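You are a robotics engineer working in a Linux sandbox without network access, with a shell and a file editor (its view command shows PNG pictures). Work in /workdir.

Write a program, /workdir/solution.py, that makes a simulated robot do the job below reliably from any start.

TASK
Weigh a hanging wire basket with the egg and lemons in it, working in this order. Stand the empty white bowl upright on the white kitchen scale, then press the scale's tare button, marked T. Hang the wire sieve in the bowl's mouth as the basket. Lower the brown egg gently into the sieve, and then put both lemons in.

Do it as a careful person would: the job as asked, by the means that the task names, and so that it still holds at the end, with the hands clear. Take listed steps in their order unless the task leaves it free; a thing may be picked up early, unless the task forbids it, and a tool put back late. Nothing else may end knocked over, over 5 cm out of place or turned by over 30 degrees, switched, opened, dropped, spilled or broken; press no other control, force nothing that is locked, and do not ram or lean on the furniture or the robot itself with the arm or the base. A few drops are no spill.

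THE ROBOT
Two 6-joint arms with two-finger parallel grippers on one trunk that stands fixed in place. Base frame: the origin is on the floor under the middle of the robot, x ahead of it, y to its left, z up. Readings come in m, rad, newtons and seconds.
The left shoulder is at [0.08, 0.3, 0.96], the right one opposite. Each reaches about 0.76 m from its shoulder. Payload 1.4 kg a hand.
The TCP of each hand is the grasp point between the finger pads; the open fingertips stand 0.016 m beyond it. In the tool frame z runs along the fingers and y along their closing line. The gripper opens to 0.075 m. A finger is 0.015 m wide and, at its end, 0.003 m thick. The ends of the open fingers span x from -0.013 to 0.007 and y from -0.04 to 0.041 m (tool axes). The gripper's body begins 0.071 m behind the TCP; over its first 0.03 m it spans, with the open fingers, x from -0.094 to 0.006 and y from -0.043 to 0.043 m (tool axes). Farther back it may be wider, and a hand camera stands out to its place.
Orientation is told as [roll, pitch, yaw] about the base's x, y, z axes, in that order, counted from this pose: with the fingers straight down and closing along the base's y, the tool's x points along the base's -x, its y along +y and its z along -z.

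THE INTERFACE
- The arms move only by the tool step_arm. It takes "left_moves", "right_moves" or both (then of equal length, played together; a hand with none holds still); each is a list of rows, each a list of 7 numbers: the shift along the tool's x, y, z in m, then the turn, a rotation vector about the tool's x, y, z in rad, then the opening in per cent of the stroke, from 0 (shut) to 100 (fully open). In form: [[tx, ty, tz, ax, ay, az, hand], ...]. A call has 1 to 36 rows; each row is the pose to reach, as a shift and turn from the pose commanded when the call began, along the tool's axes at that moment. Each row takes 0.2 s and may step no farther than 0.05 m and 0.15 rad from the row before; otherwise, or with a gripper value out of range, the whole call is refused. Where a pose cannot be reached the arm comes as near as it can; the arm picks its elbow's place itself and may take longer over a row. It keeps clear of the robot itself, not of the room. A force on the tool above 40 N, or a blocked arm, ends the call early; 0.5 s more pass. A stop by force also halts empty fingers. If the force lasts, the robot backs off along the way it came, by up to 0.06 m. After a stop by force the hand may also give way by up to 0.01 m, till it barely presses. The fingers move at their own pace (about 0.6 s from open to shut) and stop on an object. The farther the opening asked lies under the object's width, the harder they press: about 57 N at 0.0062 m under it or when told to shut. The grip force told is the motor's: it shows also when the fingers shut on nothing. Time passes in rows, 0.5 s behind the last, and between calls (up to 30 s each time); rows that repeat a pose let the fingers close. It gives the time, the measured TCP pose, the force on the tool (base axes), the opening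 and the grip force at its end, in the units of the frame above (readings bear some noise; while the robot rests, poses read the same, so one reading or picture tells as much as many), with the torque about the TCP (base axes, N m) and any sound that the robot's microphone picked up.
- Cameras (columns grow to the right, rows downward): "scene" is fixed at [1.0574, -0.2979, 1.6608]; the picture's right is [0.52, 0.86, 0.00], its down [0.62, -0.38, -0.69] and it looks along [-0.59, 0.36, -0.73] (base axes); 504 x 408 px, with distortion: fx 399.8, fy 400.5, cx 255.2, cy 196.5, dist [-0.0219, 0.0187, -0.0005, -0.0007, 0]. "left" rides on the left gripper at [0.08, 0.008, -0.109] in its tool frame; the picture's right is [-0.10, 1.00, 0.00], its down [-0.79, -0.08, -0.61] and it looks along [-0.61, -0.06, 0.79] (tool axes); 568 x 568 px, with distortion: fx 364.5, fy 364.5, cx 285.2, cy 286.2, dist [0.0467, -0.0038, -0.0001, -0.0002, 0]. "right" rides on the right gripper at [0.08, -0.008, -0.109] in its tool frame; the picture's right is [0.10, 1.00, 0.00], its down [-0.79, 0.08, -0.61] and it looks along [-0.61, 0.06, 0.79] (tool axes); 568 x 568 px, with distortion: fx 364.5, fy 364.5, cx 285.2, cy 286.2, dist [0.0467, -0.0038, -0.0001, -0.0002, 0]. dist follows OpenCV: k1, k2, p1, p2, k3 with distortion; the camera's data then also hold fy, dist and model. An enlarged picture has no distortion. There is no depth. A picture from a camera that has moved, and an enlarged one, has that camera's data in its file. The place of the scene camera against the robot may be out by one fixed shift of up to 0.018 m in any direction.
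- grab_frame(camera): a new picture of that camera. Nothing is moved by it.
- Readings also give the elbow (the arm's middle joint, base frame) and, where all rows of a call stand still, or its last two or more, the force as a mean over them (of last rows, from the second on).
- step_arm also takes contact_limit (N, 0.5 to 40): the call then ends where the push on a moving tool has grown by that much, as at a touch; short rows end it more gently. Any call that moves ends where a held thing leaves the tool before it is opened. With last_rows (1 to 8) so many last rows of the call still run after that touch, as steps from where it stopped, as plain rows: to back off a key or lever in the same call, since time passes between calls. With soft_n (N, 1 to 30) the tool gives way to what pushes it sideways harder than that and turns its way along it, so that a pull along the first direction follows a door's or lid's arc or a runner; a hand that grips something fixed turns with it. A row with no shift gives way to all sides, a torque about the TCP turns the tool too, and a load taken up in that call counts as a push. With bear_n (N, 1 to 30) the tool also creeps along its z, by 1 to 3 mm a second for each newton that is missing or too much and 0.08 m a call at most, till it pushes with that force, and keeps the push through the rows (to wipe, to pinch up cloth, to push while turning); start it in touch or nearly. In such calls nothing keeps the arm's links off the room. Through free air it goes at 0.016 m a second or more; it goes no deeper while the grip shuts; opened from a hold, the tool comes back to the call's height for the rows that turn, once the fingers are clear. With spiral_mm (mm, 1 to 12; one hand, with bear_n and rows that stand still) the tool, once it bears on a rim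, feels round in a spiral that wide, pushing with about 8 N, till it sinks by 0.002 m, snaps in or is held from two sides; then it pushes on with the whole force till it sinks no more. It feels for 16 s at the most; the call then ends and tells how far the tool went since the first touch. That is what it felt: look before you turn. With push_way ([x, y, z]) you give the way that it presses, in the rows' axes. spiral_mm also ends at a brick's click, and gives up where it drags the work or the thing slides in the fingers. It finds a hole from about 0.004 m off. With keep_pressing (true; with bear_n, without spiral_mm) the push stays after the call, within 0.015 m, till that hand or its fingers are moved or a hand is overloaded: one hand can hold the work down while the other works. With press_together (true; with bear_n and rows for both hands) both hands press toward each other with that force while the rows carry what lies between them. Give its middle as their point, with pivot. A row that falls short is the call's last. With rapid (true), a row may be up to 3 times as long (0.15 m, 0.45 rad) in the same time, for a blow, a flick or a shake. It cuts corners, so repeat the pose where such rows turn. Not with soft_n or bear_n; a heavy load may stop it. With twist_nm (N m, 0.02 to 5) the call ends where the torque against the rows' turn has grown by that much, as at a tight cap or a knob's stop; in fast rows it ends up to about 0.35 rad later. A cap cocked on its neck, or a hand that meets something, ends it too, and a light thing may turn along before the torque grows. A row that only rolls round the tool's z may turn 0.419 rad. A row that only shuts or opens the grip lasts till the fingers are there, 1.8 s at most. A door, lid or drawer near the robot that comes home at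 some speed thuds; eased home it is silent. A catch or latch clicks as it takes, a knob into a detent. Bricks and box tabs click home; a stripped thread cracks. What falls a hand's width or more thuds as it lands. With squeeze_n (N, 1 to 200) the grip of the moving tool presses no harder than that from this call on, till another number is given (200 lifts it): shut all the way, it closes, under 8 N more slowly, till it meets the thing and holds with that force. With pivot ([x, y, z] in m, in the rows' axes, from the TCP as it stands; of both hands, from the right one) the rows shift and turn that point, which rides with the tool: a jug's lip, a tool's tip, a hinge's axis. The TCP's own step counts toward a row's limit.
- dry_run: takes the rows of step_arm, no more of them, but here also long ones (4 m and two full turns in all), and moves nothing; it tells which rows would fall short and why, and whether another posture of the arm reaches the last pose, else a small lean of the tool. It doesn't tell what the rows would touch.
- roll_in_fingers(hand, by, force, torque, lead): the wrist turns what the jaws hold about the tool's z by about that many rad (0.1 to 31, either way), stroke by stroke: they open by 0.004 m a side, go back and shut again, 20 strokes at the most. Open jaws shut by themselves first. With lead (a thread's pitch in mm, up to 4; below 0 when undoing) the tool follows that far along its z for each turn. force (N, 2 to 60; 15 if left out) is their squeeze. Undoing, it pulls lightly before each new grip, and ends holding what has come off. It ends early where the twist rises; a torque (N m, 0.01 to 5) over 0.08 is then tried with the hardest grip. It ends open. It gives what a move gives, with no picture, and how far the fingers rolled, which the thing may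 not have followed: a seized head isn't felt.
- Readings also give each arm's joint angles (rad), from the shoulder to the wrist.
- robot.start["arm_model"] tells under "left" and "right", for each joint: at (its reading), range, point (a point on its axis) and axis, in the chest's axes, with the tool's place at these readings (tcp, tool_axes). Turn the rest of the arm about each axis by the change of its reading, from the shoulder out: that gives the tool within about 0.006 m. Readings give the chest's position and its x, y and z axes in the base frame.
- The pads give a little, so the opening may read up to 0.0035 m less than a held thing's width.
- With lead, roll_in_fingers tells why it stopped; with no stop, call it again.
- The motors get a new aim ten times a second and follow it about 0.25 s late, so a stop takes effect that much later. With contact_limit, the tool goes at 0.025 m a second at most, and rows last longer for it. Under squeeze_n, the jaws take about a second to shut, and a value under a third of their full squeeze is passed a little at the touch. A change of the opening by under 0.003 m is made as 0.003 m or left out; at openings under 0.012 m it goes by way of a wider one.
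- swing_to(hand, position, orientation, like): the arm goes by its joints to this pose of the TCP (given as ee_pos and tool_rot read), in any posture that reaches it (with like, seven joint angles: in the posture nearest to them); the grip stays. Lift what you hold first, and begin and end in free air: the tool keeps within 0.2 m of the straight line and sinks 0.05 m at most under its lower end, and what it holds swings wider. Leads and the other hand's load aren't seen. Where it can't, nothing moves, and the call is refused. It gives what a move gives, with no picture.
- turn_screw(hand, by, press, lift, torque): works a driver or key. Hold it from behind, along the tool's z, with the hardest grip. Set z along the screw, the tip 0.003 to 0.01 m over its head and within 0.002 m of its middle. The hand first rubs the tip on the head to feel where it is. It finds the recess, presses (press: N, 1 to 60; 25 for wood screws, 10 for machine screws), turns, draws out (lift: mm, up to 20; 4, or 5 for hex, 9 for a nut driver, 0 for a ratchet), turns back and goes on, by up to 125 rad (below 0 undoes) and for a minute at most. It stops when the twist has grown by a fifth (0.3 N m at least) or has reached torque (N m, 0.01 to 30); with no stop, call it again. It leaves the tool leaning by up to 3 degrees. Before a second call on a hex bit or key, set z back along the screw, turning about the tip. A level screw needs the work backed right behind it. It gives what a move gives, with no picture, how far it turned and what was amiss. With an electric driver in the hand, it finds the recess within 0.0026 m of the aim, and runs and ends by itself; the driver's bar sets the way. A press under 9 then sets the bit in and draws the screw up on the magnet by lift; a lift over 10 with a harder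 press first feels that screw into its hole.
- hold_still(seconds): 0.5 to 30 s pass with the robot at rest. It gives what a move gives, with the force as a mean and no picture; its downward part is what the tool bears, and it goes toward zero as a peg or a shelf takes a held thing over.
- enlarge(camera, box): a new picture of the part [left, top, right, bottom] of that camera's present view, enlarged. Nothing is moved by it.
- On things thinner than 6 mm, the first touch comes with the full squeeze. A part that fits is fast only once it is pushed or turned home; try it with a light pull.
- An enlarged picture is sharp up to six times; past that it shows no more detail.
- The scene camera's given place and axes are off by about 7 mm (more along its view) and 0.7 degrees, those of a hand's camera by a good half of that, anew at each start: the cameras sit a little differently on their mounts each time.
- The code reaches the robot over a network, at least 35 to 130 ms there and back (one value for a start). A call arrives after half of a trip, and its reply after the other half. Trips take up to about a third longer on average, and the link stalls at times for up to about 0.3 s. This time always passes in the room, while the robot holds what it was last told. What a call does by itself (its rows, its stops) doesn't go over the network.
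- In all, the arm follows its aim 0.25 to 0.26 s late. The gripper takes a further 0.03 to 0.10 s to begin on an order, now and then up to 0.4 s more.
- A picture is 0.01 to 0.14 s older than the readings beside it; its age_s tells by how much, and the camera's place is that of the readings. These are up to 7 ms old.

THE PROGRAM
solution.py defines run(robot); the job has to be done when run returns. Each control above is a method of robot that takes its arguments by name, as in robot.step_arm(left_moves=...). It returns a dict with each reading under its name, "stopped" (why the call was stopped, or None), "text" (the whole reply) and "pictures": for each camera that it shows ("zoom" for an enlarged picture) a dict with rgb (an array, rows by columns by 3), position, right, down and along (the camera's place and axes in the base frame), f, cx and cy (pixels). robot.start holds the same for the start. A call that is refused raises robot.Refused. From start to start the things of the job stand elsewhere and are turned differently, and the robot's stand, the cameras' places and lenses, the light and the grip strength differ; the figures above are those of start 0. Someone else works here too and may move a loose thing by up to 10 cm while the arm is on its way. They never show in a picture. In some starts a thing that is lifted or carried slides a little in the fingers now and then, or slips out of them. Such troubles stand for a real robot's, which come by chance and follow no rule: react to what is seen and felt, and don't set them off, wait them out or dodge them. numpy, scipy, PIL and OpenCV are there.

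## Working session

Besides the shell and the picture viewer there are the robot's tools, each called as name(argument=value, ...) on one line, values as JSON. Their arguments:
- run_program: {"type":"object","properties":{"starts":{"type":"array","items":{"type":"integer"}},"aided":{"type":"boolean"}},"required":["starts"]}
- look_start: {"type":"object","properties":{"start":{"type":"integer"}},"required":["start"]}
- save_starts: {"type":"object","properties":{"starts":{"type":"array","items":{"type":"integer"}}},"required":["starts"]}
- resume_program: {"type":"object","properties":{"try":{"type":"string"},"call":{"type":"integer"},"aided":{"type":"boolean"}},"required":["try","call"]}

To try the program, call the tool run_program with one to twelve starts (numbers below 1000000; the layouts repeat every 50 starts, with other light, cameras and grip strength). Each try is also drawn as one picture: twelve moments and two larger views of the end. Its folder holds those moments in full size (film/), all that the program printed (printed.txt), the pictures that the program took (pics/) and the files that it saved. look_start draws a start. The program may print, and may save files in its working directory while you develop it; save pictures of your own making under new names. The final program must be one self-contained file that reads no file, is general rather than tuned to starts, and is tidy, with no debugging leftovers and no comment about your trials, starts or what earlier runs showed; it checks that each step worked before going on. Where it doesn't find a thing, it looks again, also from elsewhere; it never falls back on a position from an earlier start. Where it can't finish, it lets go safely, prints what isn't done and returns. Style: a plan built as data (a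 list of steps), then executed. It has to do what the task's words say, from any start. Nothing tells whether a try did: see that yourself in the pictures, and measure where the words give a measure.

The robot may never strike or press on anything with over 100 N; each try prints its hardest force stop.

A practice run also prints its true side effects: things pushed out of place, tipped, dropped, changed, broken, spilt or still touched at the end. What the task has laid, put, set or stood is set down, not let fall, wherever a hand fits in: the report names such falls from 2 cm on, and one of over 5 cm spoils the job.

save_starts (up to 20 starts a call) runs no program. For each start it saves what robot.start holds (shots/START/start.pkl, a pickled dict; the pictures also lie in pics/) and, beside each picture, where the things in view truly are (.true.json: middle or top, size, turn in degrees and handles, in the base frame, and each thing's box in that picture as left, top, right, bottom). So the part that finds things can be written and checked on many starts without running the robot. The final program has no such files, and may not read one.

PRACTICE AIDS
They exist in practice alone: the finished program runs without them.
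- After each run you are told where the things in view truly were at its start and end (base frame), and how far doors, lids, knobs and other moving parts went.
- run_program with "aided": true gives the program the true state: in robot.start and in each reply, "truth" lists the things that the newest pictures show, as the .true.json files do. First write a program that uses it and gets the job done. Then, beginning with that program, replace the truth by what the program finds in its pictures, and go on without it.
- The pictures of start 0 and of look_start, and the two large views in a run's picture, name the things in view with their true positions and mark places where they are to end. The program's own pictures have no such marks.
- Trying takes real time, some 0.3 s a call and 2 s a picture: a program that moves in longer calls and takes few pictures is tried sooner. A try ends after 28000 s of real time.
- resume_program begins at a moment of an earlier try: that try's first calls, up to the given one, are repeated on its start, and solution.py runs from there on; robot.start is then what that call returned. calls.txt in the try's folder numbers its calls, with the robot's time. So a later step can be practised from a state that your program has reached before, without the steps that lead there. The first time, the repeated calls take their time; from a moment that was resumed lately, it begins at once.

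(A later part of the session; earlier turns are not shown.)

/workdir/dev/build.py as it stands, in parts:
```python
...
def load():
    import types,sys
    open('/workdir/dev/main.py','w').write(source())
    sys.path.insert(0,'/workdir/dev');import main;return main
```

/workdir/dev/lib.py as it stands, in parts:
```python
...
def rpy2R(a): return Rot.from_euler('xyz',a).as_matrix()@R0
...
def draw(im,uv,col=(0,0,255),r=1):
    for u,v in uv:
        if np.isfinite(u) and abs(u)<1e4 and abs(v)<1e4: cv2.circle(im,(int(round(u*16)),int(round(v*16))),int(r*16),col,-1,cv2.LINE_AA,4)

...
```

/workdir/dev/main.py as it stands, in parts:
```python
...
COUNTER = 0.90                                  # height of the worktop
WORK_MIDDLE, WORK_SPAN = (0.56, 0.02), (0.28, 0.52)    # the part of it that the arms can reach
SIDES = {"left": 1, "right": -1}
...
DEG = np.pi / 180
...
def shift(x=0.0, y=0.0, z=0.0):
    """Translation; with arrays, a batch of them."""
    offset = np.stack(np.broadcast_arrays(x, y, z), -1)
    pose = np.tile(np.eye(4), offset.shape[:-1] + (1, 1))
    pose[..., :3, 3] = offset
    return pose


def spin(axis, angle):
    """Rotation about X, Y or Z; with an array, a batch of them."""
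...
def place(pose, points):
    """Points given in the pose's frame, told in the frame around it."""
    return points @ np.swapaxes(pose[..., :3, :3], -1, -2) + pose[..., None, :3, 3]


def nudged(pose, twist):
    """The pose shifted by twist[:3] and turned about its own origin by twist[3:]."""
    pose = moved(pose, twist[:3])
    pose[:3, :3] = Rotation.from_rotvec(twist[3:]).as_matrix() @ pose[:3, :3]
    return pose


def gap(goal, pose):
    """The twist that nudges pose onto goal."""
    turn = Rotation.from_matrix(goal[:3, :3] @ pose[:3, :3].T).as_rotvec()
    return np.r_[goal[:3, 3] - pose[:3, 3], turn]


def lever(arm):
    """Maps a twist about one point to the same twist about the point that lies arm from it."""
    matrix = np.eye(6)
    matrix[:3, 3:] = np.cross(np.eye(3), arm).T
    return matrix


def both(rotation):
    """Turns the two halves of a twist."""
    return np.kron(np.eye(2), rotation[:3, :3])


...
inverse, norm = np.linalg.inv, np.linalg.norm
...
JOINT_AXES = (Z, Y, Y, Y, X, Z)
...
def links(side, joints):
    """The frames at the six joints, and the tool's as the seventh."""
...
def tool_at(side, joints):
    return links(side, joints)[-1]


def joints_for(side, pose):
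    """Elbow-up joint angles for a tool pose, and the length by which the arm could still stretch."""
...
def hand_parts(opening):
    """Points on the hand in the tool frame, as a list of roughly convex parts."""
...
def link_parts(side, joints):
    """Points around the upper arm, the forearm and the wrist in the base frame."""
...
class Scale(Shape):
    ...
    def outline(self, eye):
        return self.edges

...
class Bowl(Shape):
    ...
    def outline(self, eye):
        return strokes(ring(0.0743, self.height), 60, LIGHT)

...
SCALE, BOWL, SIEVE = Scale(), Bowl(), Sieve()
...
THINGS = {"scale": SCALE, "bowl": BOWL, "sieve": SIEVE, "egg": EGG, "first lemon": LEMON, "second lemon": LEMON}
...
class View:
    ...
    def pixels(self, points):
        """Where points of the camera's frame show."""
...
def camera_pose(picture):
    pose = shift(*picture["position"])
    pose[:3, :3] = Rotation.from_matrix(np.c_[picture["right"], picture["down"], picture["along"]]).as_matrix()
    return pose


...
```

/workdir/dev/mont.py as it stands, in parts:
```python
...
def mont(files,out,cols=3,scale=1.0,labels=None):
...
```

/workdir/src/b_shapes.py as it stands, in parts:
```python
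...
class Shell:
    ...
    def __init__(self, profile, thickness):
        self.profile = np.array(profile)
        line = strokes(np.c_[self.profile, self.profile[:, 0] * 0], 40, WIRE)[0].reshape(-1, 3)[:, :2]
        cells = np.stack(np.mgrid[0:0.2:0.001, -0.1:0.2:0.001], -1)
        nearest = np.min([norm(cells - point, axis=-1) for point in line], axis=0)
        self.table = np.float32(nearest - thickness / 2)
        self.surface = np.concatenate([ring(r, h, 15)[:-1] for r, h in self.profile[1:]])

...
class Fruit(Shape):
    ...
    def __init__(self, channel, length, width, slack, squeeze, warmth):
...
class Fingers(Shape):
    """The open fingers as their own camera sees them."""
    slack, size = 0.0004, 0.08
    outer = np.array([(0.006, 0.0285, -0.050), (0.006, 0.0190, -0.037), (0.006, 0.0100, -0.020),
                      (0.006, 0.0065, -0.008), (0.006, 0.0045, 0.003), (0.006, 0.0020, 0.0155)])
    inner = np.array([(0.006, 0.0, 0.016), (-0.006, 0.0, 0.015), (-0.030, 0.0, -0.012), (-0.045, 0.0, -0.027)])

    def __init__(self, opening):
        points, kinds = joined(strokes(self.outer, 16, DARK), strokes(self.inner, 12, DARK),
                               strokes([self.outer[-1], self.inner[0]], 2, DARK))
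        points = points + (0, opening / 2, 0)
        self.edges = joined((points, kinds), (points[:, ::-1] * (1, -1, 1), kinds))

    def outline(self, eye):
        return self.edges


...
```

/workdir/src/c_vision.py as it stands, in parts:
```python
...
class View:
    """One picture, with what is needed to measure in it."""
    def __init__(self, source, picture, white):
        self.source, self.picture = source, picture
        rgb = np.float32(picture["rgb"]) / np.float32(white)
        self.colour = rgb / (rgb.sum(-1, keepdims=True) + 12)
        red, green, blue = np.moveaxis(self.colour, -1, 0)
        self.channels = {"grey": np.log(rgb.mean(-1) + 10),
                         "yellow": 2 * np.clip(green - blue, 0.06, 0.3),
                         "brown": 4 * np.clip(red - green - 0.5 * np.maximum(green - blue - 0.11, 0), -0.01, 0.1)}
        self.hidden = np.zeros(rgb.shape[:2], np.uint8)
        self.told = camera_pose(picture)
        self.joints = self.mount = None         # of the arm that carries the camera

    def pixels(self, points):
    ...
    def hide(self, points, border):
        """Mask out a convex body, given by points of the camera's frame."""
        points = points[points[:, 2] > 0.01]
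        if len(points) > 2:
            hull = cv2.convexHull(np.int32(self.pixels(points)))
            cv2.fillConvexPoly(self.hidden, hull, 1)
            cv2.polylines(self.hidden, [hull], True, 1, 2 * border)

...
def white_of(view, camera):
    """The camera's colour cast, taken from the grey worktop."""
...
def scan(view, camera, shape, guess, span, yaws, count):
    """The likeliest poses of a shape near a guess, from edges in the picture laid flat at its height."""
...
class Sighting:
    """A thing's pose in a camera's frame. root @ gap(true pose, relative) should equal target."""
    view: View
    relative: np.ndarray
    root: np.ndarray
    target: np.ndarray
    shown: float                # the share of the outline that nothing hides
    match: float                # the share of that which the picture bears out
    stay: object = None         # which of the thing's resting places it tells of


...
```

```bash
cd /workdir; cat dev/lib.py; cat dev/build.py dev/mont.py; cat dev/fing2.py; cat solution.py; ls runs/004_start0 runs/004_start0/* | head -60
```

```text
import numpy as np, cv2, json, pickle
from scipy.spatial.transform import Rotation as Rot
R0=np.diag([-1.,1.,-1.])
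def rv(v): return Rot.from_rotvec(np.asarray(v,float)).as_matrix()
def logR(R): return Rot.from_matrix(R).as_rotvec()
def rpy2R(a): return Rot.from_euler('xyz',a).as_matrix()@R0
def R2rpy(R): return Rot.from_matrix(R@R0.T).as_euler('xyz')
def toolR(head,tilt,roll):
    "head: azimuth of lean, tilt: lean from the vertical, roll about fingers (deg)"
    h,t,r=np.radians([head,tilt,roll])
    return rv([0,0,h])@rv([0,-t,0])@rv([0,0,r])@R0
J=[0,1,3,4,5,6]
class Kin:
    def __init__(s,start,side):
        m=start['arm_model'][side]
        s.q0=np.array(m['at'])[J]; s.lim=np.array(m['range'])[J]
        c=np.array(start['chest position'])
        s.pt=np.array(m['point'])[J]+c; s.ax=np.array(m['axis'])[J]; s.ax/=np.linalg.norm(s.ax,axis=1)[:,None]
        s.p0=np.array(m['tcp'])+c
        u,_,vt=np.linalg.svd(np.array(m['tool_axes']).T); s.R0=u@vt
    def fk(s,q,full=False):
        R=np.eye(3);t=np.zeros(3);P=[];A=[]
        for i in range(6):
            P.append(R@s.pt[i]+t);A.append(R@s.ax[i])
            Ri=cv2.Rodrigues(s.ax[i]*(q[i]-s.q0[i]))[0]
            t=t+R@(s.pt[i]-Ri@s.pt[i]);R=R@Ri
        p=R@s.p0+t;R=R@s.R0
        return (p,R,np.array(P),np.array(A)) if full else (p,R)
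    def ik(s,p,R,q=None,n=60):
        q=s.q0.copy() if q is None else np.array(q,float)
        for _ in range(n):
            pp,RR,P,A=s.fk(q,True)
            e=np.r_[p-pp,0.3*cv2.Rodrigues(R@RR.T)[0].ravel()]
            if np.linalg.norm(e)<1e-4: break
            Jm=np.r_[np.cross(A,pp-P).T,0.3*A.T]
            dq=Jm.T@np.linalg.solve(Jm@Jm.T+1e-4*np.eye(6),e)
            dq*=min(1,0.4/np.abs(dq).max())
            q=np.clip(q+dq,s.lim[:,0],s.lim[:,1])
        return q,np.linalg.norm(e)
def show(r,keys=None):
    print(r['text'])
class Arm:
    def __init__(s,robot,side):
        s.r=robot;s.side=side;s.last=robot.start
        s.p=np.array(robot.start[side+'_ee_pos']);s.R=rpy2R(robot.start[side+'_tool_rot']);s.g=100
        s.kin=Kin(robot.start,side)
    def rows(s,p,R,g,step=0.04,rstep=0.13,hold=0):
        d=s.R.T@(p-s.p);w=logR(s.R.T@R)
        n=max(1,int(np.ceil(max(np.linalg.norm(d)/step,np.linalg.norm(w)/rstep))))
        rows=[[*map(float,d*k/n),*map(float,w*k/n),float(g)] for k in range(1,n+1)]
        return rows+[rows[-1]]*hold
    def go(s,p=None,R=None,g=None,step=0.04,hold=0,**kw):
        p=s.p if p is None else np.array(p,float);R=s.R if R is None else R;g=s.g if g is None else g
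        s.last=s.r.step_arm(**{s.side+'_moves':s.rows(p,R,g,step,hold=hold)},**kw)
        s.p,s.R,s.g=p,R,g
        return s.last
    def meas(s,r=None):
        r=r or s.last
        return np.array(r[s.side+'_ee_pos']),rpy2R(r[s.side+'_tool_rot'])
    def rep(s,tag=''):
        p,R=s.meas();r=s.last
        print(tag,s.side,'t',r['t'],'cmd',s.p.round(4),'err mm',((p-s.p)*1000).round(1),'rot',np.degrees(logR(R@s.R.T)).round(1),'F',r[s.side+'_contact_force'],'w',r[s.side+'_grip_width'],r[s.side+'_finger_force'],r['stopped'],'q',r[s.side+'_joint angles'])
def proj(pic,P):
    P=np.atleast_2d(P)-pic['position']
    c=P@np.array([pic['right'],pic['down'],pic['along']]).T
    x,y=c[:,0]/c[:,2],c[:,1]/c[:,2]
    d=pic.get('dist')
    if d is not None:
        k1,k2,p1,p2,k3=d;r2=x*x+y*y;g=1+k1*r2+k2*r2*r2+k3*r2**3
        x,y=x*g+2*p1*x*y+p2*(r2+2*x*x),y*g+p1*(r2+2*y*y)+2*p2*x*y
    return np.c_[pic['f']*x+pic['cx'],pic.get('fy',pic['f'])*y+pic['cy']]

def aik(side,p,R):
    "analytic ik, batched; returns q (N,6), stretch margin (m), joint margin (rad)"
    p=np.atleast_2d(p);R=R.reshape(-1,3,3);sg=1 if side=='left' else -1
    W=p-R@np.array([0.0433,0,0.1666])-np.array([0.06,0.3*sg,0.96])
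    psi=np.arctan2(W[:,1],W[:,0]);u=np.c_[np.cos(psi),np.sin(psi),0*psi];n=np.c_[-u[:,1],u[:,0],0*psi]
    t=R[:,:,2];f3=np.arctan2((t*u).sum(1),t[:,2])%(2*np.pi);lean=np.arcsin((t*n).sum(1))
    r=np.hypot(W[:,0],W[:,1])-0.02-0.074*np.sin(f3);z=W[:,2]-0.074*np.cos(f3)
    L1,L2=0.264,0.2522;d=np.hypot(r,z)
    el=np.arccos(np.clip((d*d-L1*L1-L2*L2)/(2*L1*L2),-1,1))
    f1=np.arctan2(r,z)-np.arctan2(L2*np.sin(el),L1+L2*np.cos(el))
    a6=-np.cos(f3)[:,None]*u+np.sin(f3)[:,None]*np.array([0,0,1.])
    roll=np.arctan2((a6*R[:,:,1]).sum(1),-(a6*R[:,:,0]).sum(1))
    q=np.c_[-sg*psi,f1,el+0.2403,f3-f1-el-0.2403,np.pi/2+sg*lean,sg*-roll]
    lim=np.array([[-2.58309,3.01942],[-1.53589,2.05949],[0.03491,3.05433],[-1.53589,1.53589],[0.03491,3.10669],[-2.05949,2.05949]])
    return q,L1+L2-d,np.minimum(q-lim[:,0],lim[:,1]-q).min(1)

def campic(side,p,R):
    sg=1 if side=='left' else -1
    return dict(position=p+R@[0.08,0.008*sg,-0.109],right=R@[-0.1*sg,1,0],down=R@[-0.79,-0.08*sg,-0.61],along=R@[-0.61,-0.06*sg,0.79],f=364.5,cx=285,cy=286)
def path_ok(side,p0,Ra,p1,Rb):
    w=logR(Ra.T@Rb);ts=np.linspace(0,1,12)
    q,m,j=aik(side,p0+ts[:,None]*(p1-p0),np.array([Ra@rv(w*t) for t in ts]))
    return m[1:].min()>0.01 and j[1:].min()>0.03

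def warp(pic,x0,x1,y0,y1,z,res):
    "top-down: rows = x increasing downward?, cols = y"
    xs=np.arange(x0,x1,res);ys=np.arange(y0,y1,res)
    X,Y=np.meshgrid(xs,ys,indexing='ij')
    uv=proj(pic,np.c_[X.ravel(),Y.ravel(),np.full(X.size,z)]).astype(np.float32)
    return cv2.remap(np.asarray(pic['rgb'],np.uint8),uv[:,0].reshape(X.shape),uv[:,1].reshape(X.shape),cv2.INTER_CUBIC)
def bgr(a): return np.ascontiguousarray(np.asarray(a,np.uint8)[...,::-1])
def draw(im,uv,col=(0,0,255),r=1):
    for u,v in uv:
        if np.isfinite(u) and abs(u)<1e4 and abs(v)<1e4: cv2.circle(im,(int(round(u*16)),int(round(v*16))),int(r*16),col,-1,cv2.LINE_AA,4)

def go_joint(a,p,R):
    q0=aik(a.side,a.p,a.R)[0][0];q1=aik(a.side,p,R)[0][0]
    n=int(np.abs(q1-q0).sum()/0.11)+2
    poses=[a.kin.fk(q0+(q1-q0)*k/n) for k in range(1,n)]+[(p,R)]
    for i in range(0,n,16):
        ch=poses[i:i+16]
        a.last=a.r.step_arm(**{a.side+'_moves':[[*map(float,a.R.T@(pp-a.p)),*map(float,logR(a.R.T@RR)),a.g] for pp,RR in ch]})
        a.p,a.R=ch[-1]
import glob
def source(): return ''.join(open(f).read() for f in sorted(glob.glob('/workdir/src/*.py')))
def load():
    import types,sys
    open('/workdir/dev/main.py','w').write(source())
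    sys.path.insert(0,'/workdir/dev');import main;return main
import sys,cv2,numpy as np
def mont(files,out,cols=3,scale=1.0,labels=None):
    ims=[cv2.imread(f) if isinstance(f,str) else f for f in files]
    ims=[cv2.resize(i,None,fx=scale,fy=scale,interpolation=cv2.INTER_CUBIC if scale>1 else cv2.INTER_AREA) for i in ims]
    h=max(i.shape[0] for i in ims);w=max(i.shape[1] for i in ims)
    rows=(len(ims)+cols-1)//cols
    M=np.zeros((rows*h,cols*w,3),np.uint8)
    for k,i in enumerate(ims):
        i=i.copy()
        t=labels[k] if labels else (files[k][-34:] if isinstance(files[k],str) else str(k))
        cv2.putText(i,t,(4,14),0,0.45,(0,255,255),1)
        M[k//cols*h:k//cols*h+i.shape[0],k%cols*w:k%cols*w+i.shape[1]]=i
    cv2.imwrite(out,M)
if __name__=='__main__':
    mont(sys.argv[4:],sys.argv[1],int(sys.argv[2]),float(sys.argv[3]))
import build;M=build.load()
from main import *
import pickle,lib
from mont import mont
np.set_printoptions(suppress=True,linewidth=170,precision=4)
def read(d,side):
    T=shift(*d[side+'_ee_pos']);T[:3,:3]=lib.rpy2R(d[side+'_tool_rot']);return T
D=[]
for s in range(20):
    d=pickle.load(open(f'/workdir/shots/{s}/start.pkl','rb'))
    for side in SIDES:
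        v=View(side,d['pictures'][side],np.ones(3));D.append((v,inverse(read(d,side))@v.told,side))
for side in SIDES:
    m=np.mean([m for v,m,s in D if s==side],0);print(m)
def fit(v,mount):
    rel=inverse(mount);L=lever(rel[:3,3]);cov=L@np.diag(np.r_[[.005]*3,[.007]*3]**2)@L.T
    s=trace(v,Fingers(.075),rel,cov,30);return s
for it in range(6):
    S=[fit(v,m) for v,m,_ in D]
    E=np.array([gap(inverse(s.relative),m) for s,(v,m,_) in zip(S,D)])
    print('match',np.round(np.sort([s.match for s in S])[[0,1,2,5,20]],2),'mean',E.mean(0)*1e3,'sd',E.std(0)*1e3)
    # update the lateral offsets of the outline's knots with the nominal mean mount enforced
    def geo(rel,v):
        P,k=Fingers(.075).edges;return v.pixels(place(rel,P)),k
    H=0;g=0
    knots=[(Fingers.outer,i,1) for i in range(6)]+[(Fingers.inner,i,1) for i in range(4)]
    for s,(v,m,_),e in zip(S,D,E):
        rel=inverse(nudged(inverse(s.relative),-E.mean(0)*0.0))
        px,k=geo(rel,v);al=px[:,-1]-px[:,0];n=al[:,::-1]*(-1,1)/norm(al,axis=1,keepdims=True)
        off,f=edge_offsets(v,v.channels['grey'],px,n,k,np.ones(len(k)),5)
        Jm=[]
        for A,i,c in knots:
            A[i,c]+=1e-4;Jm.append(((geo(rel,v)[0]-px)[:,2]*n).sum(1)/1e-4);A[i,c]-=1e-4
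        Jm=np.array(Jm).T;w=f/(1+(off/1.5)**2);H=H+Jm.T@(w[:,None]*Jm);g=g+Jm.T@(w*off)
    for (A,i,c),dv in zip(knots,np.linalg.solve(H+np.eye(10)*1e6,g)):A[i,c]+=dv
print(Fingers.outer,Fingers.inner)
ims=[]
for k in np.argsort([s.match for s in S])[[0,1,20]]:
    s=S[k];im=lib.bgr(255*(s.view.picture['rgb']/255.)**.6);lib.draw(im,s.view.pixels(place(s.relative,Fingers(.075).edges[0]))[:,::2].reshape(-1,2),r=.9);ims.append(im[190:440])
mont(ims,'/workdir/view/a.png',2,1.3)
import sys; sys.path.insert(0,'/workdir/dev')
from lib import *
def run(robot):
    S=robot.start; sc=S['pictures']['scene']
    log=dict(start=S,views=[],zooms=[])
    def zoom(P,half):
        u,v=proj(sc,np.array(P))[0];half=half*sc['f']/np.linalg.norm(P-sc['position'])
        r=robot.enlarge(camera='scene',box=[max(0,int(u-half*1.23)),max(0,int(v-half)),min(504,int(u+half*1.23)),min(408,int(v+half))])
        return r['pictures']['zoom']
    A={s:Arm(robot,s) for s in('left','right')}
    for s,a in A.items():
        sg=1 if s=='left' else -1
        a.go([0.29,0.3*sg,1.02]); a.go([0.28,0.42*sg,1.12],toolR(25*sg,30,0))
    a=A['right']
    def shot(tag):
        p,R=a.meas()
        log['zooms'].append(dict(tag=tag,p=p,R=R,w=a.last['right_grip_width'],pic=zoom(p+R@[-0.02,0,-0.07],0.13),hand=robot.grab_frame(camera='right')['pictures']['right']))
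    rng=np.random.default_rng(0)
    a.go([0.4,-0.25,1.15],toolR(0,40,0))
    for ax in(0,1,2):
        N=200000;P=np.c_[rng.uniform(.45,.75,N),rng.uniform(-.3,.1,N),rng.uniform(1.08,1.3,N)];Rs=Rot.random(N,random_state=1).as_matrix()
        q,mm,jm=aik('right',P,Rs);c=P+Rs@[-.02,0,-.05];d=c-sc['position'];d/=np.linalg.norm(d,axis=1)[:,None]
        ok=(mm>0.02)&(jm>0.1)&((P+Rs@[.08,0,-.11])[:,2]>1.05)&((P+Rs@[-.04,0,-.24])[:,2]>1.07)
        sco=np.abs((d*Rs[:,:,ax]).sum(1))*ok+0.02*c[:,0];k=sco.argmax();print(sco[k],P[k],q[k])
        go_joint(a,P[k],Rs[k])
        a.go(g=100,hold=4);a.rep();shot('open')
        a.go(g=0,hold=4);shot('shut')
    pickle.dump(log,open('log.pkl','wb'))
runs/004_start0/calls.txt
runs/004_start0/film.png
runs/004_start0/log.pkl
runs/004_start0/printed.txt
runs/004_start0/solution.py

runs/004_start0:
calls.txt
film
film.png
log.pkl
pics
printed.txt
solution.py

runs/004_start0/film:
00_0s.png
01_6s.png
02_20s.png
03_26s.png
04_37s.png
05_43s.png
06_56s.png
07_63s.png
08_77s.png
09_85s.png
10_99s.png
11_101s.png

runs/004_start0/pics:
000_left.json
000_left.png
000_right.json
000_right.png
000_scene.json
000_scene.png
006_zoom.json
006_zoom.png
007_zoom.json
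007_zoom.png
008_zoom.json
008_zoom.png
012_left.json
012_left.png
014_left.json
014_left.png
016_left.json
016_left.png
019_left.json
019_left.png
021_left.json
021_left.png
024_left.json
024_left.png
026_left.json
026_left.png
029_left.json
029_left.png
031_left.json
031_left.png
```

View /workdir/start0/pics/000_scene.png

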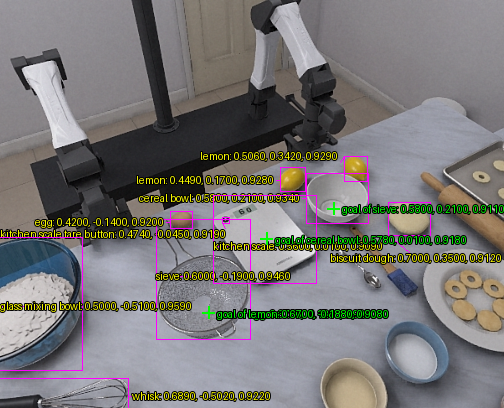

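```bash
cd /workdir; python3 - <<'E'
import re
p='src/b_shapes.py';s=open(p).read()
old=s[s.index("    outer = np.array([(0.006, 0.0285"):s.index("    def __init__(self, opening):")]
new='''    outer = np.array([(0.006, 0.0232, -0.051), (0.006, 0.0180, -0.038), (0.006, 0.0107, -0.021),
                      (0.006, 0.0063, -0.009), (0.006, 0.0046, 0.002), (0.006, 0.0023, 0.0145)])
    inner = np.array([(0.006, 0.0, 0.015), (-0.006, 0.0, 0.014), (-0.030, 0.0005, -0.013), (-0.045, 0.002, -0.028)])

'''
open(p,'w').write(s.replace(old,new))
E
cat > dev/t_scan.py <<'E'
import build;M=build.load()
from main import *
import pickle,lib,json,time,glob
np.set_printoptions(suppress=True,linewidth=170,precision=4)
def read(d,side):
    T=shift(*d[side+'_ee_pos']);T[:3,:3]=lib.rpy2R(d[side+'_tool_rot']);return T
d=pickle.load(open('/workdir/runs/004_start0/log.pkl','rb'))
print([k for k in d['views'][0]['r'].keys()]); print({k:v for k,v in d['zooms'][0].items() if k!='rgb'}); print({k:v for k,v in d['start']['pictures']['scene'].items() if k!='rgb'})
print(d['start']['truth'][:3])
for side in SIDES:
    for v in d['views'][:32:5]:
        if v['side']==side:
            T=read(v['r'],side);q,m=joints_for(side,T);print(side,q,m,np.abs(gap(tool_at(side,q),T)).max(),v['r'][side+'_joint angles'], gap(inverse(T)@camera_pose(v['pic']),inverse(read(d['start'],side))@camera_pose(d['start']['pictures'][side]))*1e3)
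print(open(glob.glob('/workdir/shots/0/pics/*scene.true.json')[0]).read()[:1500])
E
cd dev; python3 t_scan.py; cat ../runs/004_start0/calls.txt | head -20
```

```text
['stopped', 'text', 't', 'left_ee_pos', 'left_tool_rot', 'left_contact_force', 'left_wrist_torque', 'left_grip_width', 'left_finger_force', 'left_joint angles', 'left_elbow', 'right_ee_pos', 'right_tool_rot', 'right_contact_force', 'right_wrist_torque', 'right_grip_width', 'right_finger_force', 'right_joint angles', 'right_elbow', "left joints allow a turn about the tool's z of", 'chest position', 'chest axes']
{'position': array([ 1.0574, -0.2979,  1.6608]), 'right': array([0.518 , 0.8554, 0.    ]), 'down': array([ 0.6224, -0.3769, -0.686 ]), 'along': array([-0.5867,  0.3553, -0.7276]), 'f': 1023.1, 'cx': 432.3, 'cy': 1.2, 'age_s': 0.047}
{'position': array([ 1.0574, -0.2979,  1.6608]), 'right': array([0.518 , 0.8554, 0.    ]), 'down': array([ 0.6224, -0.3769, -0.686 ]), 'along': array([-0.5867,  0.3553, -0.7276]), 'f': 399.8, 'cx': 255.2, 'cy': 196.5, 'fy': 400.5, 'dist': array([-0.0219,  0.0187, -0.0005, -0.0007,  0.    ]), 'model': 'radial', 'age_s': 0.019}
[{'name': 'cereal bowl', 'centre': [0.58, 0.21, 0.934], 'size': [0.15, 0.148, 0.068], 'yaw': -180.0, 'tilt': 0, 'foot_top_z': [0.9, 0.968]}, {'name': 'kitchen scale pan', 'top': [0.578, 0.01, 0.918], 'size': [0.146, 0.14], 'yaw': -90.0}, {'name': 'kitchen scale tare button', 'centre': [0.474, -0.045, 0.919], 'handles': [[0.474, -0.045, 0.921]], 'moves': 'slides', 'axis': [0.0, 0.0, -1.0], 'now': -0.0, 'shut_open': [0.0, 0.002]}]
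left [-0.5215  0.0395  1.2638  1.2868  0.2436  1.3018] 0.09961739937617203 1.4695855787020107e-16 [0.524, 0.04, 0.0, 1.503, 1.047, 1.328, -1.3] [0.1571 0.4677 0.1113 2.0162 0.5285 1.4002]
left [-0.6816  0.2214  0.8837  1.4848 -0.1832 -0.3169] 0.04954959245117063 2.220446049250313e-16 [0.681, 0.225, 0.0, 1.119, 1.246, 1.754, 0.316] [-0.4163 -0.1976  0.1268  0.7249  0.706   1.9379]
left [-0.4278  0.2861  0.9668  1.3285 -0.0644  1.1754] 0.059108614458932285 2.704991386935923e-16 [0.429, 0.286, 0.0, 1.208, 1.087, 1.637, -1.173] [ 0.1006  0.3331 -0.3728  0.1561  1.155   1.0091]
left [-0.3615 -0.2903  1.5392  1.0248  0.0406 -0.6109] 0.14537240130967632 1.8680455794929747e-16 [0.36, -0.288, 0.0, 1.778, 0.784, 1.529, 0.609] [-0.6155 -0.3611  0.1235  0.0038 -0.0613  1.8981]
right [ 0.5167  0.2673  0.6845  1.6727 -0.2455 -0.4479] 0.029926544262537158 2.3066331561742356e-16 [0.518, 0.271, 0.0, 0.92, 1.435, 1.326, -0.447] [-0.3102  0.2881 -0.3672 -0.7161 -0.0141 -0.979 ]
right [ 0.4678 -0.046   1.4785  0.7647 -0.1252 -0.4485] 0.13466233903906488 1.1102230246251565e-16 [0.469, -0.044, 0.0, 1.714, 0.527, 1.447, -0.447] [-0.6858  0.0112 -0.7277 -0.1303  0.2875  0.4821]
right [ 0.4329  0.0987  1.1032  1.2749  0.0948 -0.5626] 0.07651856010583202 5.551115123125783e-17 [0.435, 0.101, 0.0, 1.34, 1.035, 1.669, -0.56] [-0.1012  0.6451 -0.7175  1.3136  0.4864  3.2163]
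{"time_s": 0.0, "things": [{"name": "cereal bowl", "centre": [0.58, 0.21, 0.934], "size": [0.15, 0.148, 0.068], "yaw": -180.0, "tilt": 0, "foot_top_z": [0.9, 0.968], "box": [306, 173, 368, 223]}, {"name": "kitchen scale pan", "top": [0.578, 0.01, 0.918], "size": [0.146, 0.14], "yaw": -90.0}, {"name": "kitchen scale tare button", "centre": [0.474, -0.045, 0.919], "handles": [[0.474, -0.045, 0.921]], "moves": "slides", "axis": [0.0, 0.0, -1.0], "now": -0.0, "shut_open": [0.0, 0.002], "box": [222, 217, 229, 223]}, {"name": "sieve", "centre": [0.6, -0.19, 0.946], "size": [0.347, 0.17, 0.093], "yaw": -180.0, "tilt": 0, "foot_top_z": [0.9, 0.993], "handles": [[0.492, -0.19, 0.961]], "box": [156, 219, 250, 339]}, {"name": "egg", "centre": [0.42, -0.14, 0.92], "size": [0.042, 0.042, 0.055], "yaw": -22.0, "tilt": 90, "foot_top_z": [0.892, 0.948], "box": [170, 211, 192, 228]}, {"name": "lemon", "centre": [0.449, 0.17, 0.928], "corners": [[0.477, 0.176, 0.926], [0.438, 0.207, 0.928], [0.42, 0.169, 0.93], [0.463, 0.126, 0.929]], "top_z": 0.957, "box": [280, 167, 305, 191]}, {"name": "lemon", "centre": [0.506, 0.342, 0.929], "corners": [[0.55, 0.333, 0.926], [0.506, 0.37, 0.931], [0.466, 0.35, 0.931], [0.505, 0.312, 0.932]], "top_z": 0.957, "box": [344, 156, 367, 181]}, {"name": "glass mixing bowl", "centre": [0.5, -0.51, 0.959], "size": [0.261, 0.261, 0.118], "yaw": -90.0, "tilt": 0, "foot_top_z": [0.9, 1.018], "box": [-9, 237, 82, 370]}, {"name": "top baking unit drawer", "centre": [0.5
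1 1.4 s step_arm
2 3.2 s step_arm
3 4.6 s step_arm
4 6.3 s step_arm
5 6.4 s enlarge
6 6.5 s enlarge
7 6.5 s enlarge
8 8.1 s step_arm
9 11.7 s step_arm
10 11.8 s grab_frame
11 14.0 s step_arm
12 14.0 s grab_frame
13 16.4 s step_arm
14 16.5 s grab_frame
15 19.9 s step_arm
16 19.9 s grab_frame
17 22.9 s step_arm
18 23.0 s grab_frame
19 26.0 s step_arm
20 26.0 s grab_frame
```

```bash
cd /workdir; cat > src/d_world.py <<'E'


# ---------------------------------------------------------------- the estimate

SAG = 0.25 * DEG                                # the part of a joint's error that changes with posture


def read_pose(reply, side):
    pose = shift(*reply[side + "_ee_pos"])
    pose[:3, :3] = Rotation.from_euler("xyz", reply[side + "_tool_rot"]).as_matrix()
    return pose @ spin(Y, np.pi)


def spread_of(across, up, tilt, turn):
    return np.array([across, across, up, tilt, tilt, turn])


class World:
    """A Kalman filter over the things' poses and the errors of the cameras and joints.

    A thing's pose is kept in the base frame, or in the tool's frame while a hand holds it.
    """

    def __init__(self, start):
        spreads = {"scene": spread_of(0.012, 0.012, 0.8 * DEG, 0.8 * DEG)}
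        for side in SIDES:
            spreads[side, "offset"] = np.full(6, 2 * DEG)
            spreads[side, "sag"] = np.full(6, SAG)
            spreads[side, "mount"] = spread_of(0.005, 0.005, 0.4 * DEG, 0.4 * DEG)
        self.errors = {key: np.zeros(6) for key in spreads}
        spreads.update({name: np.ones(6) for name in THINGS})
        self.slot = {key: slice(6 * k, 6 * k + 6) for k, key in enumerate(spreads)}
        self.covariance = np.diag(np.concatenate(list(spreads.values())) ** 2)
        self.mounts = {side: inverse(read_pose(start, side)) @ camera_pose(start["pictures"][side]) for side in SIDES}
        self.readings, self.openings = {}, {}
        self.poses, self.holders, self.spreads = {}, {}, {}
        self.note(start)

    def note(self, reply):
        """Take in the arms' readings."""
        for side in SIDES:
            joints = joints_for(side, read_pose(reply, side))[0]
            kept = np.exp(-norm(joints - self.readings.get(side, joints)) / 0.8)
            self.errors[side, "sag"] *= kept
            self.loosen((side, "sag"), kept, np.full(6, SAG) * np.sqrt(1 - kept ** 2))
            self.readings[side], self.openings[side] = joints, reply[side + "_grip_width"]

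    def loosen(self, key, kept, spread):
        slot = self.slot[key]
        self.covariance[slot] *= kept
        self.covariance[:, slot] *= kept
        self.covariance[slot, slot] += np.diag(spread ** 2)

    def put(self, name, pose, spread, holder=None):
        """Begin anew with a thing that has come to rest, or into a hand, at about this pose."""
        self.poses[name] = inverse(self.tool(holder)) @ pose if holder else pose
        self.holders[name], self.spreads[name] = holder, spread
        self.loosen(name, 0, spread)

    def offset(self, side):
        return self.errors[side, "offset"] + self.errors[side, "sag"]

    def joints(self, side):
        return self.readings[side] + self.offset(side)

    def tool(self, side):
        return tool_at(side, self.joints(side))

    def pose(self, name):
        holder = self.holders[name]
        return self.tool(holder) @ self.poses[name] if holder else self.poses[name]

    def mount(self, side):
        return nudged(self.mounts[side], self.errors[side, "mount"])

    def camera(self, view):
        if view.source == "scene":
            return nudged(view.told, self.errors["scene"])
        return self.tool(view.source) @ self.mount(view.source)

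    def slopes(self, key, side, point):
        """The twist at a point per change of the state: of its part key, carried by an arm or not."""
        slopes = np.zeros((6, len(self.covariance)))
        slopes[:, self.slot[key]] = both(self.tool(side)) if side else np.eye(6)
        if side:
            frames = links(side, self.joints(side))
            columns = [np.r_[np.cross(frame[:3, axis], point - frame[:3, 3]), frame[:3, axis]]
                       for frame, axis in zip(frames, JOINT_AXES)]
            slopes[:, self.slot[side, "offset"]] = slopes[:, self.slot[side, "sag"]] = np.transpose(columns)
        return slopes

    def expect(self, view, name):
        """A thing's pose in the frame of a view's camera, and its slopes. No name means the camera's own hand."""
        side = view.source if view.source in SIDES else None
        camera = self.camera(view)
        pose = self.pose(name) if name else self.tool(side)
        of_camera = self.slopes((side, "mount") if side else "scene", side, camera[:3, 3])
        of_thing = self.slopes(name or (side, "sag"), self.holders[name] if name else side, pose[:3, 3])
        return inverse(camera) @ pose, both(camera).T @ (of_thing - lever(pose[:3, 3] - camera[:3, 3]) @ of_camera)

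    def doubt(self, view, name):
        slopes = self.expect(view, name)[1]
        return slopes @ self.covariance @ slopes.T

    def weigh(self, sighting, name):
        """What is new in a sighting, its slopes, and the inverse of its covariance."""
        relative, slopes = self.expect(sighting.view, name)
        slopes = sighting.root @ slopes
        news = sighting.target - sighting.root @ gap(relative, sighting.relative)
        return news, slopes, inverse(slopes @ self.covariance @ slopes.T + np.eye(6))

    def surprise(self, sighting, name):
        news, _, weight = self.weigh(sighting, name)
        return np.sqrt(news @ weight @ news)

    def learn(self, sighting, name):
        applied = np.zeros(len(self.covariance))
        for _ in range(3):
            news, slopes, weight = self.weigh(sighting, name)
            gain = self.covariance @ slopes.T @ weight
            step = gain @ (news + slopes @ applied) - applied
            applied += step
            for key in self.errors:
                self.errors[key] += step[self.slot[key]]
            for key in self.poses:
                self.poses[key] = nudged(self.poses[key], step[self.slot[key]])
        covariance = self.covariance - gain @ slopes @ self.covariance
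        self.covariance = (covariance + covariance.T) / 2
E
python3 - <<'E'
p='/workdir/src/c_vision.py';s=open(p).read()
s=s.replace("        self.joints = self.mount = None         # of the arm that carries the camera\n","")
s=s.replace("    stay: object = None         # which of the thing's resting places it tells of\n","")
open(p,'w').write(s)
E
cat > dev/tt.py <<'E'
"truth helpers"
import numpy as np
from main import *
def true_poses(things):
    T={};lem=[]
    for t in things:
        n=t['name']
        if n=='cereal bowl': T['bowl']=shift(t['centre'][0],t['centre'][1],t['centre'][2]-.034)
        if n=='kitchen scale pan': T['scale']=shift(t['top'][0],t['top'][1],.9)@spin(Z,np.radians(t['yaw']+90))@shift(-.018)
        if n=='sieve': T['sieve']=shift(t['centre'][0],t['centre'][1],t['centre'][2]-.046)@spin(Z,np.radians(t['yaw']+180))@shift(.07)@SIEVE.stance
        if n=='egg': T['egg']=shift(*t['centre'])@spin(Z,np.radians(t.get('yaw',0)))
        if n=='lemon': lem.append(shift(*t['centre']))
    for n,l in zip(['first lemon','second lemon'],lem):T[n]=l
    return T
E
cat > dev/t_scan.py <<'E'
import build;M=build.load()
from main import *
import pickle,lib,json,time,glob,tt
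np.set_printoptions(suppress=True,linewidth=170,precision=1)
def hide_arms(W,view):
    inv=inverse(W.camera(view))
    for side in SIDES:
        for part in hand_parts(W.openings[side]): view.hide(place(inv@W.tool(side),part),2)
        if side!=view.source:
            for part in link_parts(side,W.joints(side)): view.hide(place(inv,part),2)
for s in range(20):
    d=pickle.load(open(f'/workdir/shots/{s}/start.pkl','rb'))
    T=tt.true_poses(json.load(open(glob.glob(f'/workdir/shots/{s}/pics/*scene.true.json')[0]))['things'])
    W=World(d);v=View('scene',d['pictures']['scene'],np.ones(3));hide_arms(W,v)
    white=white_of(v,W.camera(v));v=View('scene',d['pictures']['scene'],white);hide_arms(W,v)
    out=f'{s} {white*100} '
    for name in ['scale','bowl','sieve','egg','first lemon']:
        sh=THINGS[name];t=time.time()
        c=scan(v,W.camera(v),sh,shift(*WORK_MIDDLE,COUNTER)@sh.stance,WORK_SPAN,np.arange(0,sh.period,sh.yaw_step),6)
        for nm in ([name] if name!='first lemon' else ['first lemon','second lemon']):
            if nm not in T: out+=f'| {nm} none';continue
            e=[norm((p-T[nm])[:2,3]) for p in c];k=int(np.argmin(e))
            out+=f'| {nm[:6]} #{k} {e[k]*1e3:.0f}mm'+(f' {np.degrees(gap(c[k],T[nm])[5]):.0f}deg' if nm in('scale','sieve','egg') else '')
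        out+=f' {time.time()-t:.1f}s'
    print(out)
E
cd dev; python3 t_scan.py
```

```text
0 [ 97.4  98.3 104.3] | scale #0 13mm 0deg 1.7s| bowl #0 9mm 0.1s| sieve #0 10mm -3deg 4.2s| egg #0 17mm 82deg 0.2s| first  #4 9mm| second #2 10mm 0.2s
1 [102.2  98.3  99.6] | scale #1 17mm 0deg 1.7s| bowl #1 16mm 0.1s| sieve #0 18mm -23deg 4.4s| egg #4 436mm 22deg 0.2s| first  #5 16mm| second #2 13mm 0.2s
2 [ 98.6  98.4 103. ] | scale #0 13mm 0deg 1.7s| bowl #0 11mm 0.1s| sieve #0 18mm 0deg 4.6s| egg #0 17mm 82deg 0.2s| first  #1 11mm| second #0 11mm 0.2s
3 [ 97.8  98.  104.2] | scale #0 19mm 0deg 1.8s| bowl #3 16mm 0.1s| sieve #2 10mm 5deg 4.6s| egg #1 2mm 52deg 0.2s| first  #0 21mm| second #3 11mm 0.2s
4 [ 97.8  97.9 104.3] | scale #1 23mm 5deg 1.8s| bowl #4 144mm 0.1s| sieve #0 36mm -3deg 4.5s| egg #2 30mm 112deg 0.2s| first  #1 15mm| second #3 27mm 0.2s
5 [ 98.   99.  102.9] | scale #0 20mm 0deg 1.7s| bowl #0 15mm 0.1s| sieve #0 23mm -3deg 4.3s| egg #3 15mm 142deg 0.2s| first  #0 18mm| second #4 2mm 0.2s
6 [ 89.5  97.8 112.6] | scale #1 16mm 180deg 1.7s| bowl #0 18mm 0.1s| sieve #0 17mm -25deg 4.5s| egg #2 468mm 172deg 0.2s| first  #5 16mm| second #0 10mm 0.2s
7 [100.5  98.8 100.7] | scale #0 11mm 0deg 1.8s| bowl #0 4mm 0.1s| sieve #0 16mm 0deg 4.5s| egg #4 6mm 112deg 0.2s| first  #2 7mm| second #1 8mm 0.2s
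8 [103.5  97.3  99.2] | scale #0 16mm 0deg 1.8s| bowl #0 15mm 0.0s| sieve #0 17mm -3deg 4.5s| egg #3 11mm 142deg 0.2s| first  #3 8mm| second #2 9mm 0.2s
9 [ 94.2  96.9 108.9] | scale #4 6mm -5deg 1.8s| bowl #0 8mm 0.1s| sieve #2 13mm -3deg 4.3s| egg #3 4mm 112deg 0.2s| first  #0 7mm| second #1 9mm 0.2s
10 [ 95.6  97.5 106.9] | scale #5 16mm 0deg 1.7s| bowl #0 15mm 0.1s| sieve #0 16mm -23deg 4.6s| egg #0 18mm 172deg 0.2s| first  #2 14mm| second #1 14mm 0.2s
11 [100.8  97.4 101.8] | scale #0 17mm 0deg 1.7s| bowl #3 4mm 0.1s| sieve #5 7mm -5deg 4.5s| egg #0 14mm 52deg 0.2s| first  #5 8mm| second #2 9mm 0.2s
12 [ 98.9  98.6 102.5] | scale #0 15mm 0deg 1.7s| bowl #0 14mm 0.1s| sieve #0 14mm 0deg 4.5s| egg #0 20mm 82deg 0.2s| first  #0 17mm| second #3 8mm 0.2s
13 [ 88.5 100.5 111. ] | scale #0 15mm 0deg 1.9s| bowl #1 9mm 0.1s| sieve #1 6mm -100deg 4.6s| egg #0 19mm 22deg 0.2s| first  #3 6mm| second #1 15mm 0.2s
14 [ 94.6  97.5 107.9] | scale #0 16mm 0deg 1.8s| bowl #0 16mm 0.1s| sieve #0 14mm 0deg 4.4s| egg #2 8mm 82deg 0.2s| first  #5 2mm| second #2 16mm 0.2s
15 [ 95.5  97.8 106.7] | scale #0 13mm 0deg 1.7s| bowl #0 11mm 0.1s| sieve #0 14mm -5deg 4.3s| egg #2 10mm 112deg 0.2s| first  #1 11mm| second #2 11mm 0.2s
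16 [ 98.2  99.2 102.6] | scale #5 22mm 90deg 2.0s| bowl #3 18mm 0.1s| sieve #0 30mm 0deg 4.6s| egg #2 12mm 112deg 0.2s| first  #3 22mm| second #4 5mm 0.2s
17 [ 99.1  97.5 103.3] | scale #0 13mm 0deg 1.8s| bowl #0 12mm 0.1s| sieve #0 8mm -92deg 4.7s| egg #0 13mm 82deg 0.2s| first  #3 4mm| second #2 11mm 0.2s
18 [ 92.5  98.9 108.6] | scale #5 15mm 0deg 1.7s| bowl #5 440mm 0.1s| sieve #0 21mm -3deg 4.6s| egg #1 20mm 112deg 0.2s| first  #3 16mm| second #5 7mm 0.2s
19 [103.1 101.   96. ] | scale #0 18mm 0deg 1.9s| bowl #2 16mm 0.1s| sieve #1 25mm -3deg 4.6s| egg #3 15mm 112deg 0.2s| first  #4 4mm| second #3 1mm 0.2s
```

```bash
cd /workdir/dev; cat > t_scan2.py <<'E'
import build;M=build.load()
from main import *
import pickle,lib,json,time,glob,tt,sys
from mont import mont
def hide_arms(W,view):
    inv=inverse(W.camera(view))
    for side in SIDES:
        for part in hand_parts(W.openings[side]): view.hide(place(inv@W.tool(side),part),2)
        if side!=view.source:
            for part in link_parts(side,W.joints(side)): view.hide(place(inv,part),2)
ims=[]
for s in [4,16,18,6]:
    d=pickle.load(open(f'/workdir/shots/{s}/start.pkl','rb'))
    W=World(d);v=View('scene',d['pictures']['scene'],np.ones(3));hide_arms(W,v)
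    white=white_of(v,W.camera(v));v=View('scene',d['pictures']['scene'],white);hide_arms(W,v)
    im=lib.bgr(v.picture['rgb']);im[v.hidden>0,0]=200
    im=cv2.resize(im,None,fx=1.5,fy=1.5,interpolation=cv2.INTER_CUBIC)
    cam=W.camera(v)
    for name,col in zip(['scale','bowl','egg'],[(0,0,255),(0,255,0),(0,255,255)]):
        sh=THINGS[name]
        c=scan(v,cam,sh,shift(*WORK_MIDDLE,COUNTER)@sh.stance,WORK_SPAN,np.arange(0,sh.period,sh.yaw_step),3)
        for p in c:
            rel=inverse(cam)@p
            lib.draw(im,v.pixels(place(rel,sh.outline(inverse(rel)[:3,3])[0][:,2]))*1.5+.25,col,.8)
    ims.append(im)
mont(ims,'/workdir/view/a.png',2,1)
E
python3 t_scan2.py
```

```text
(no output)
```

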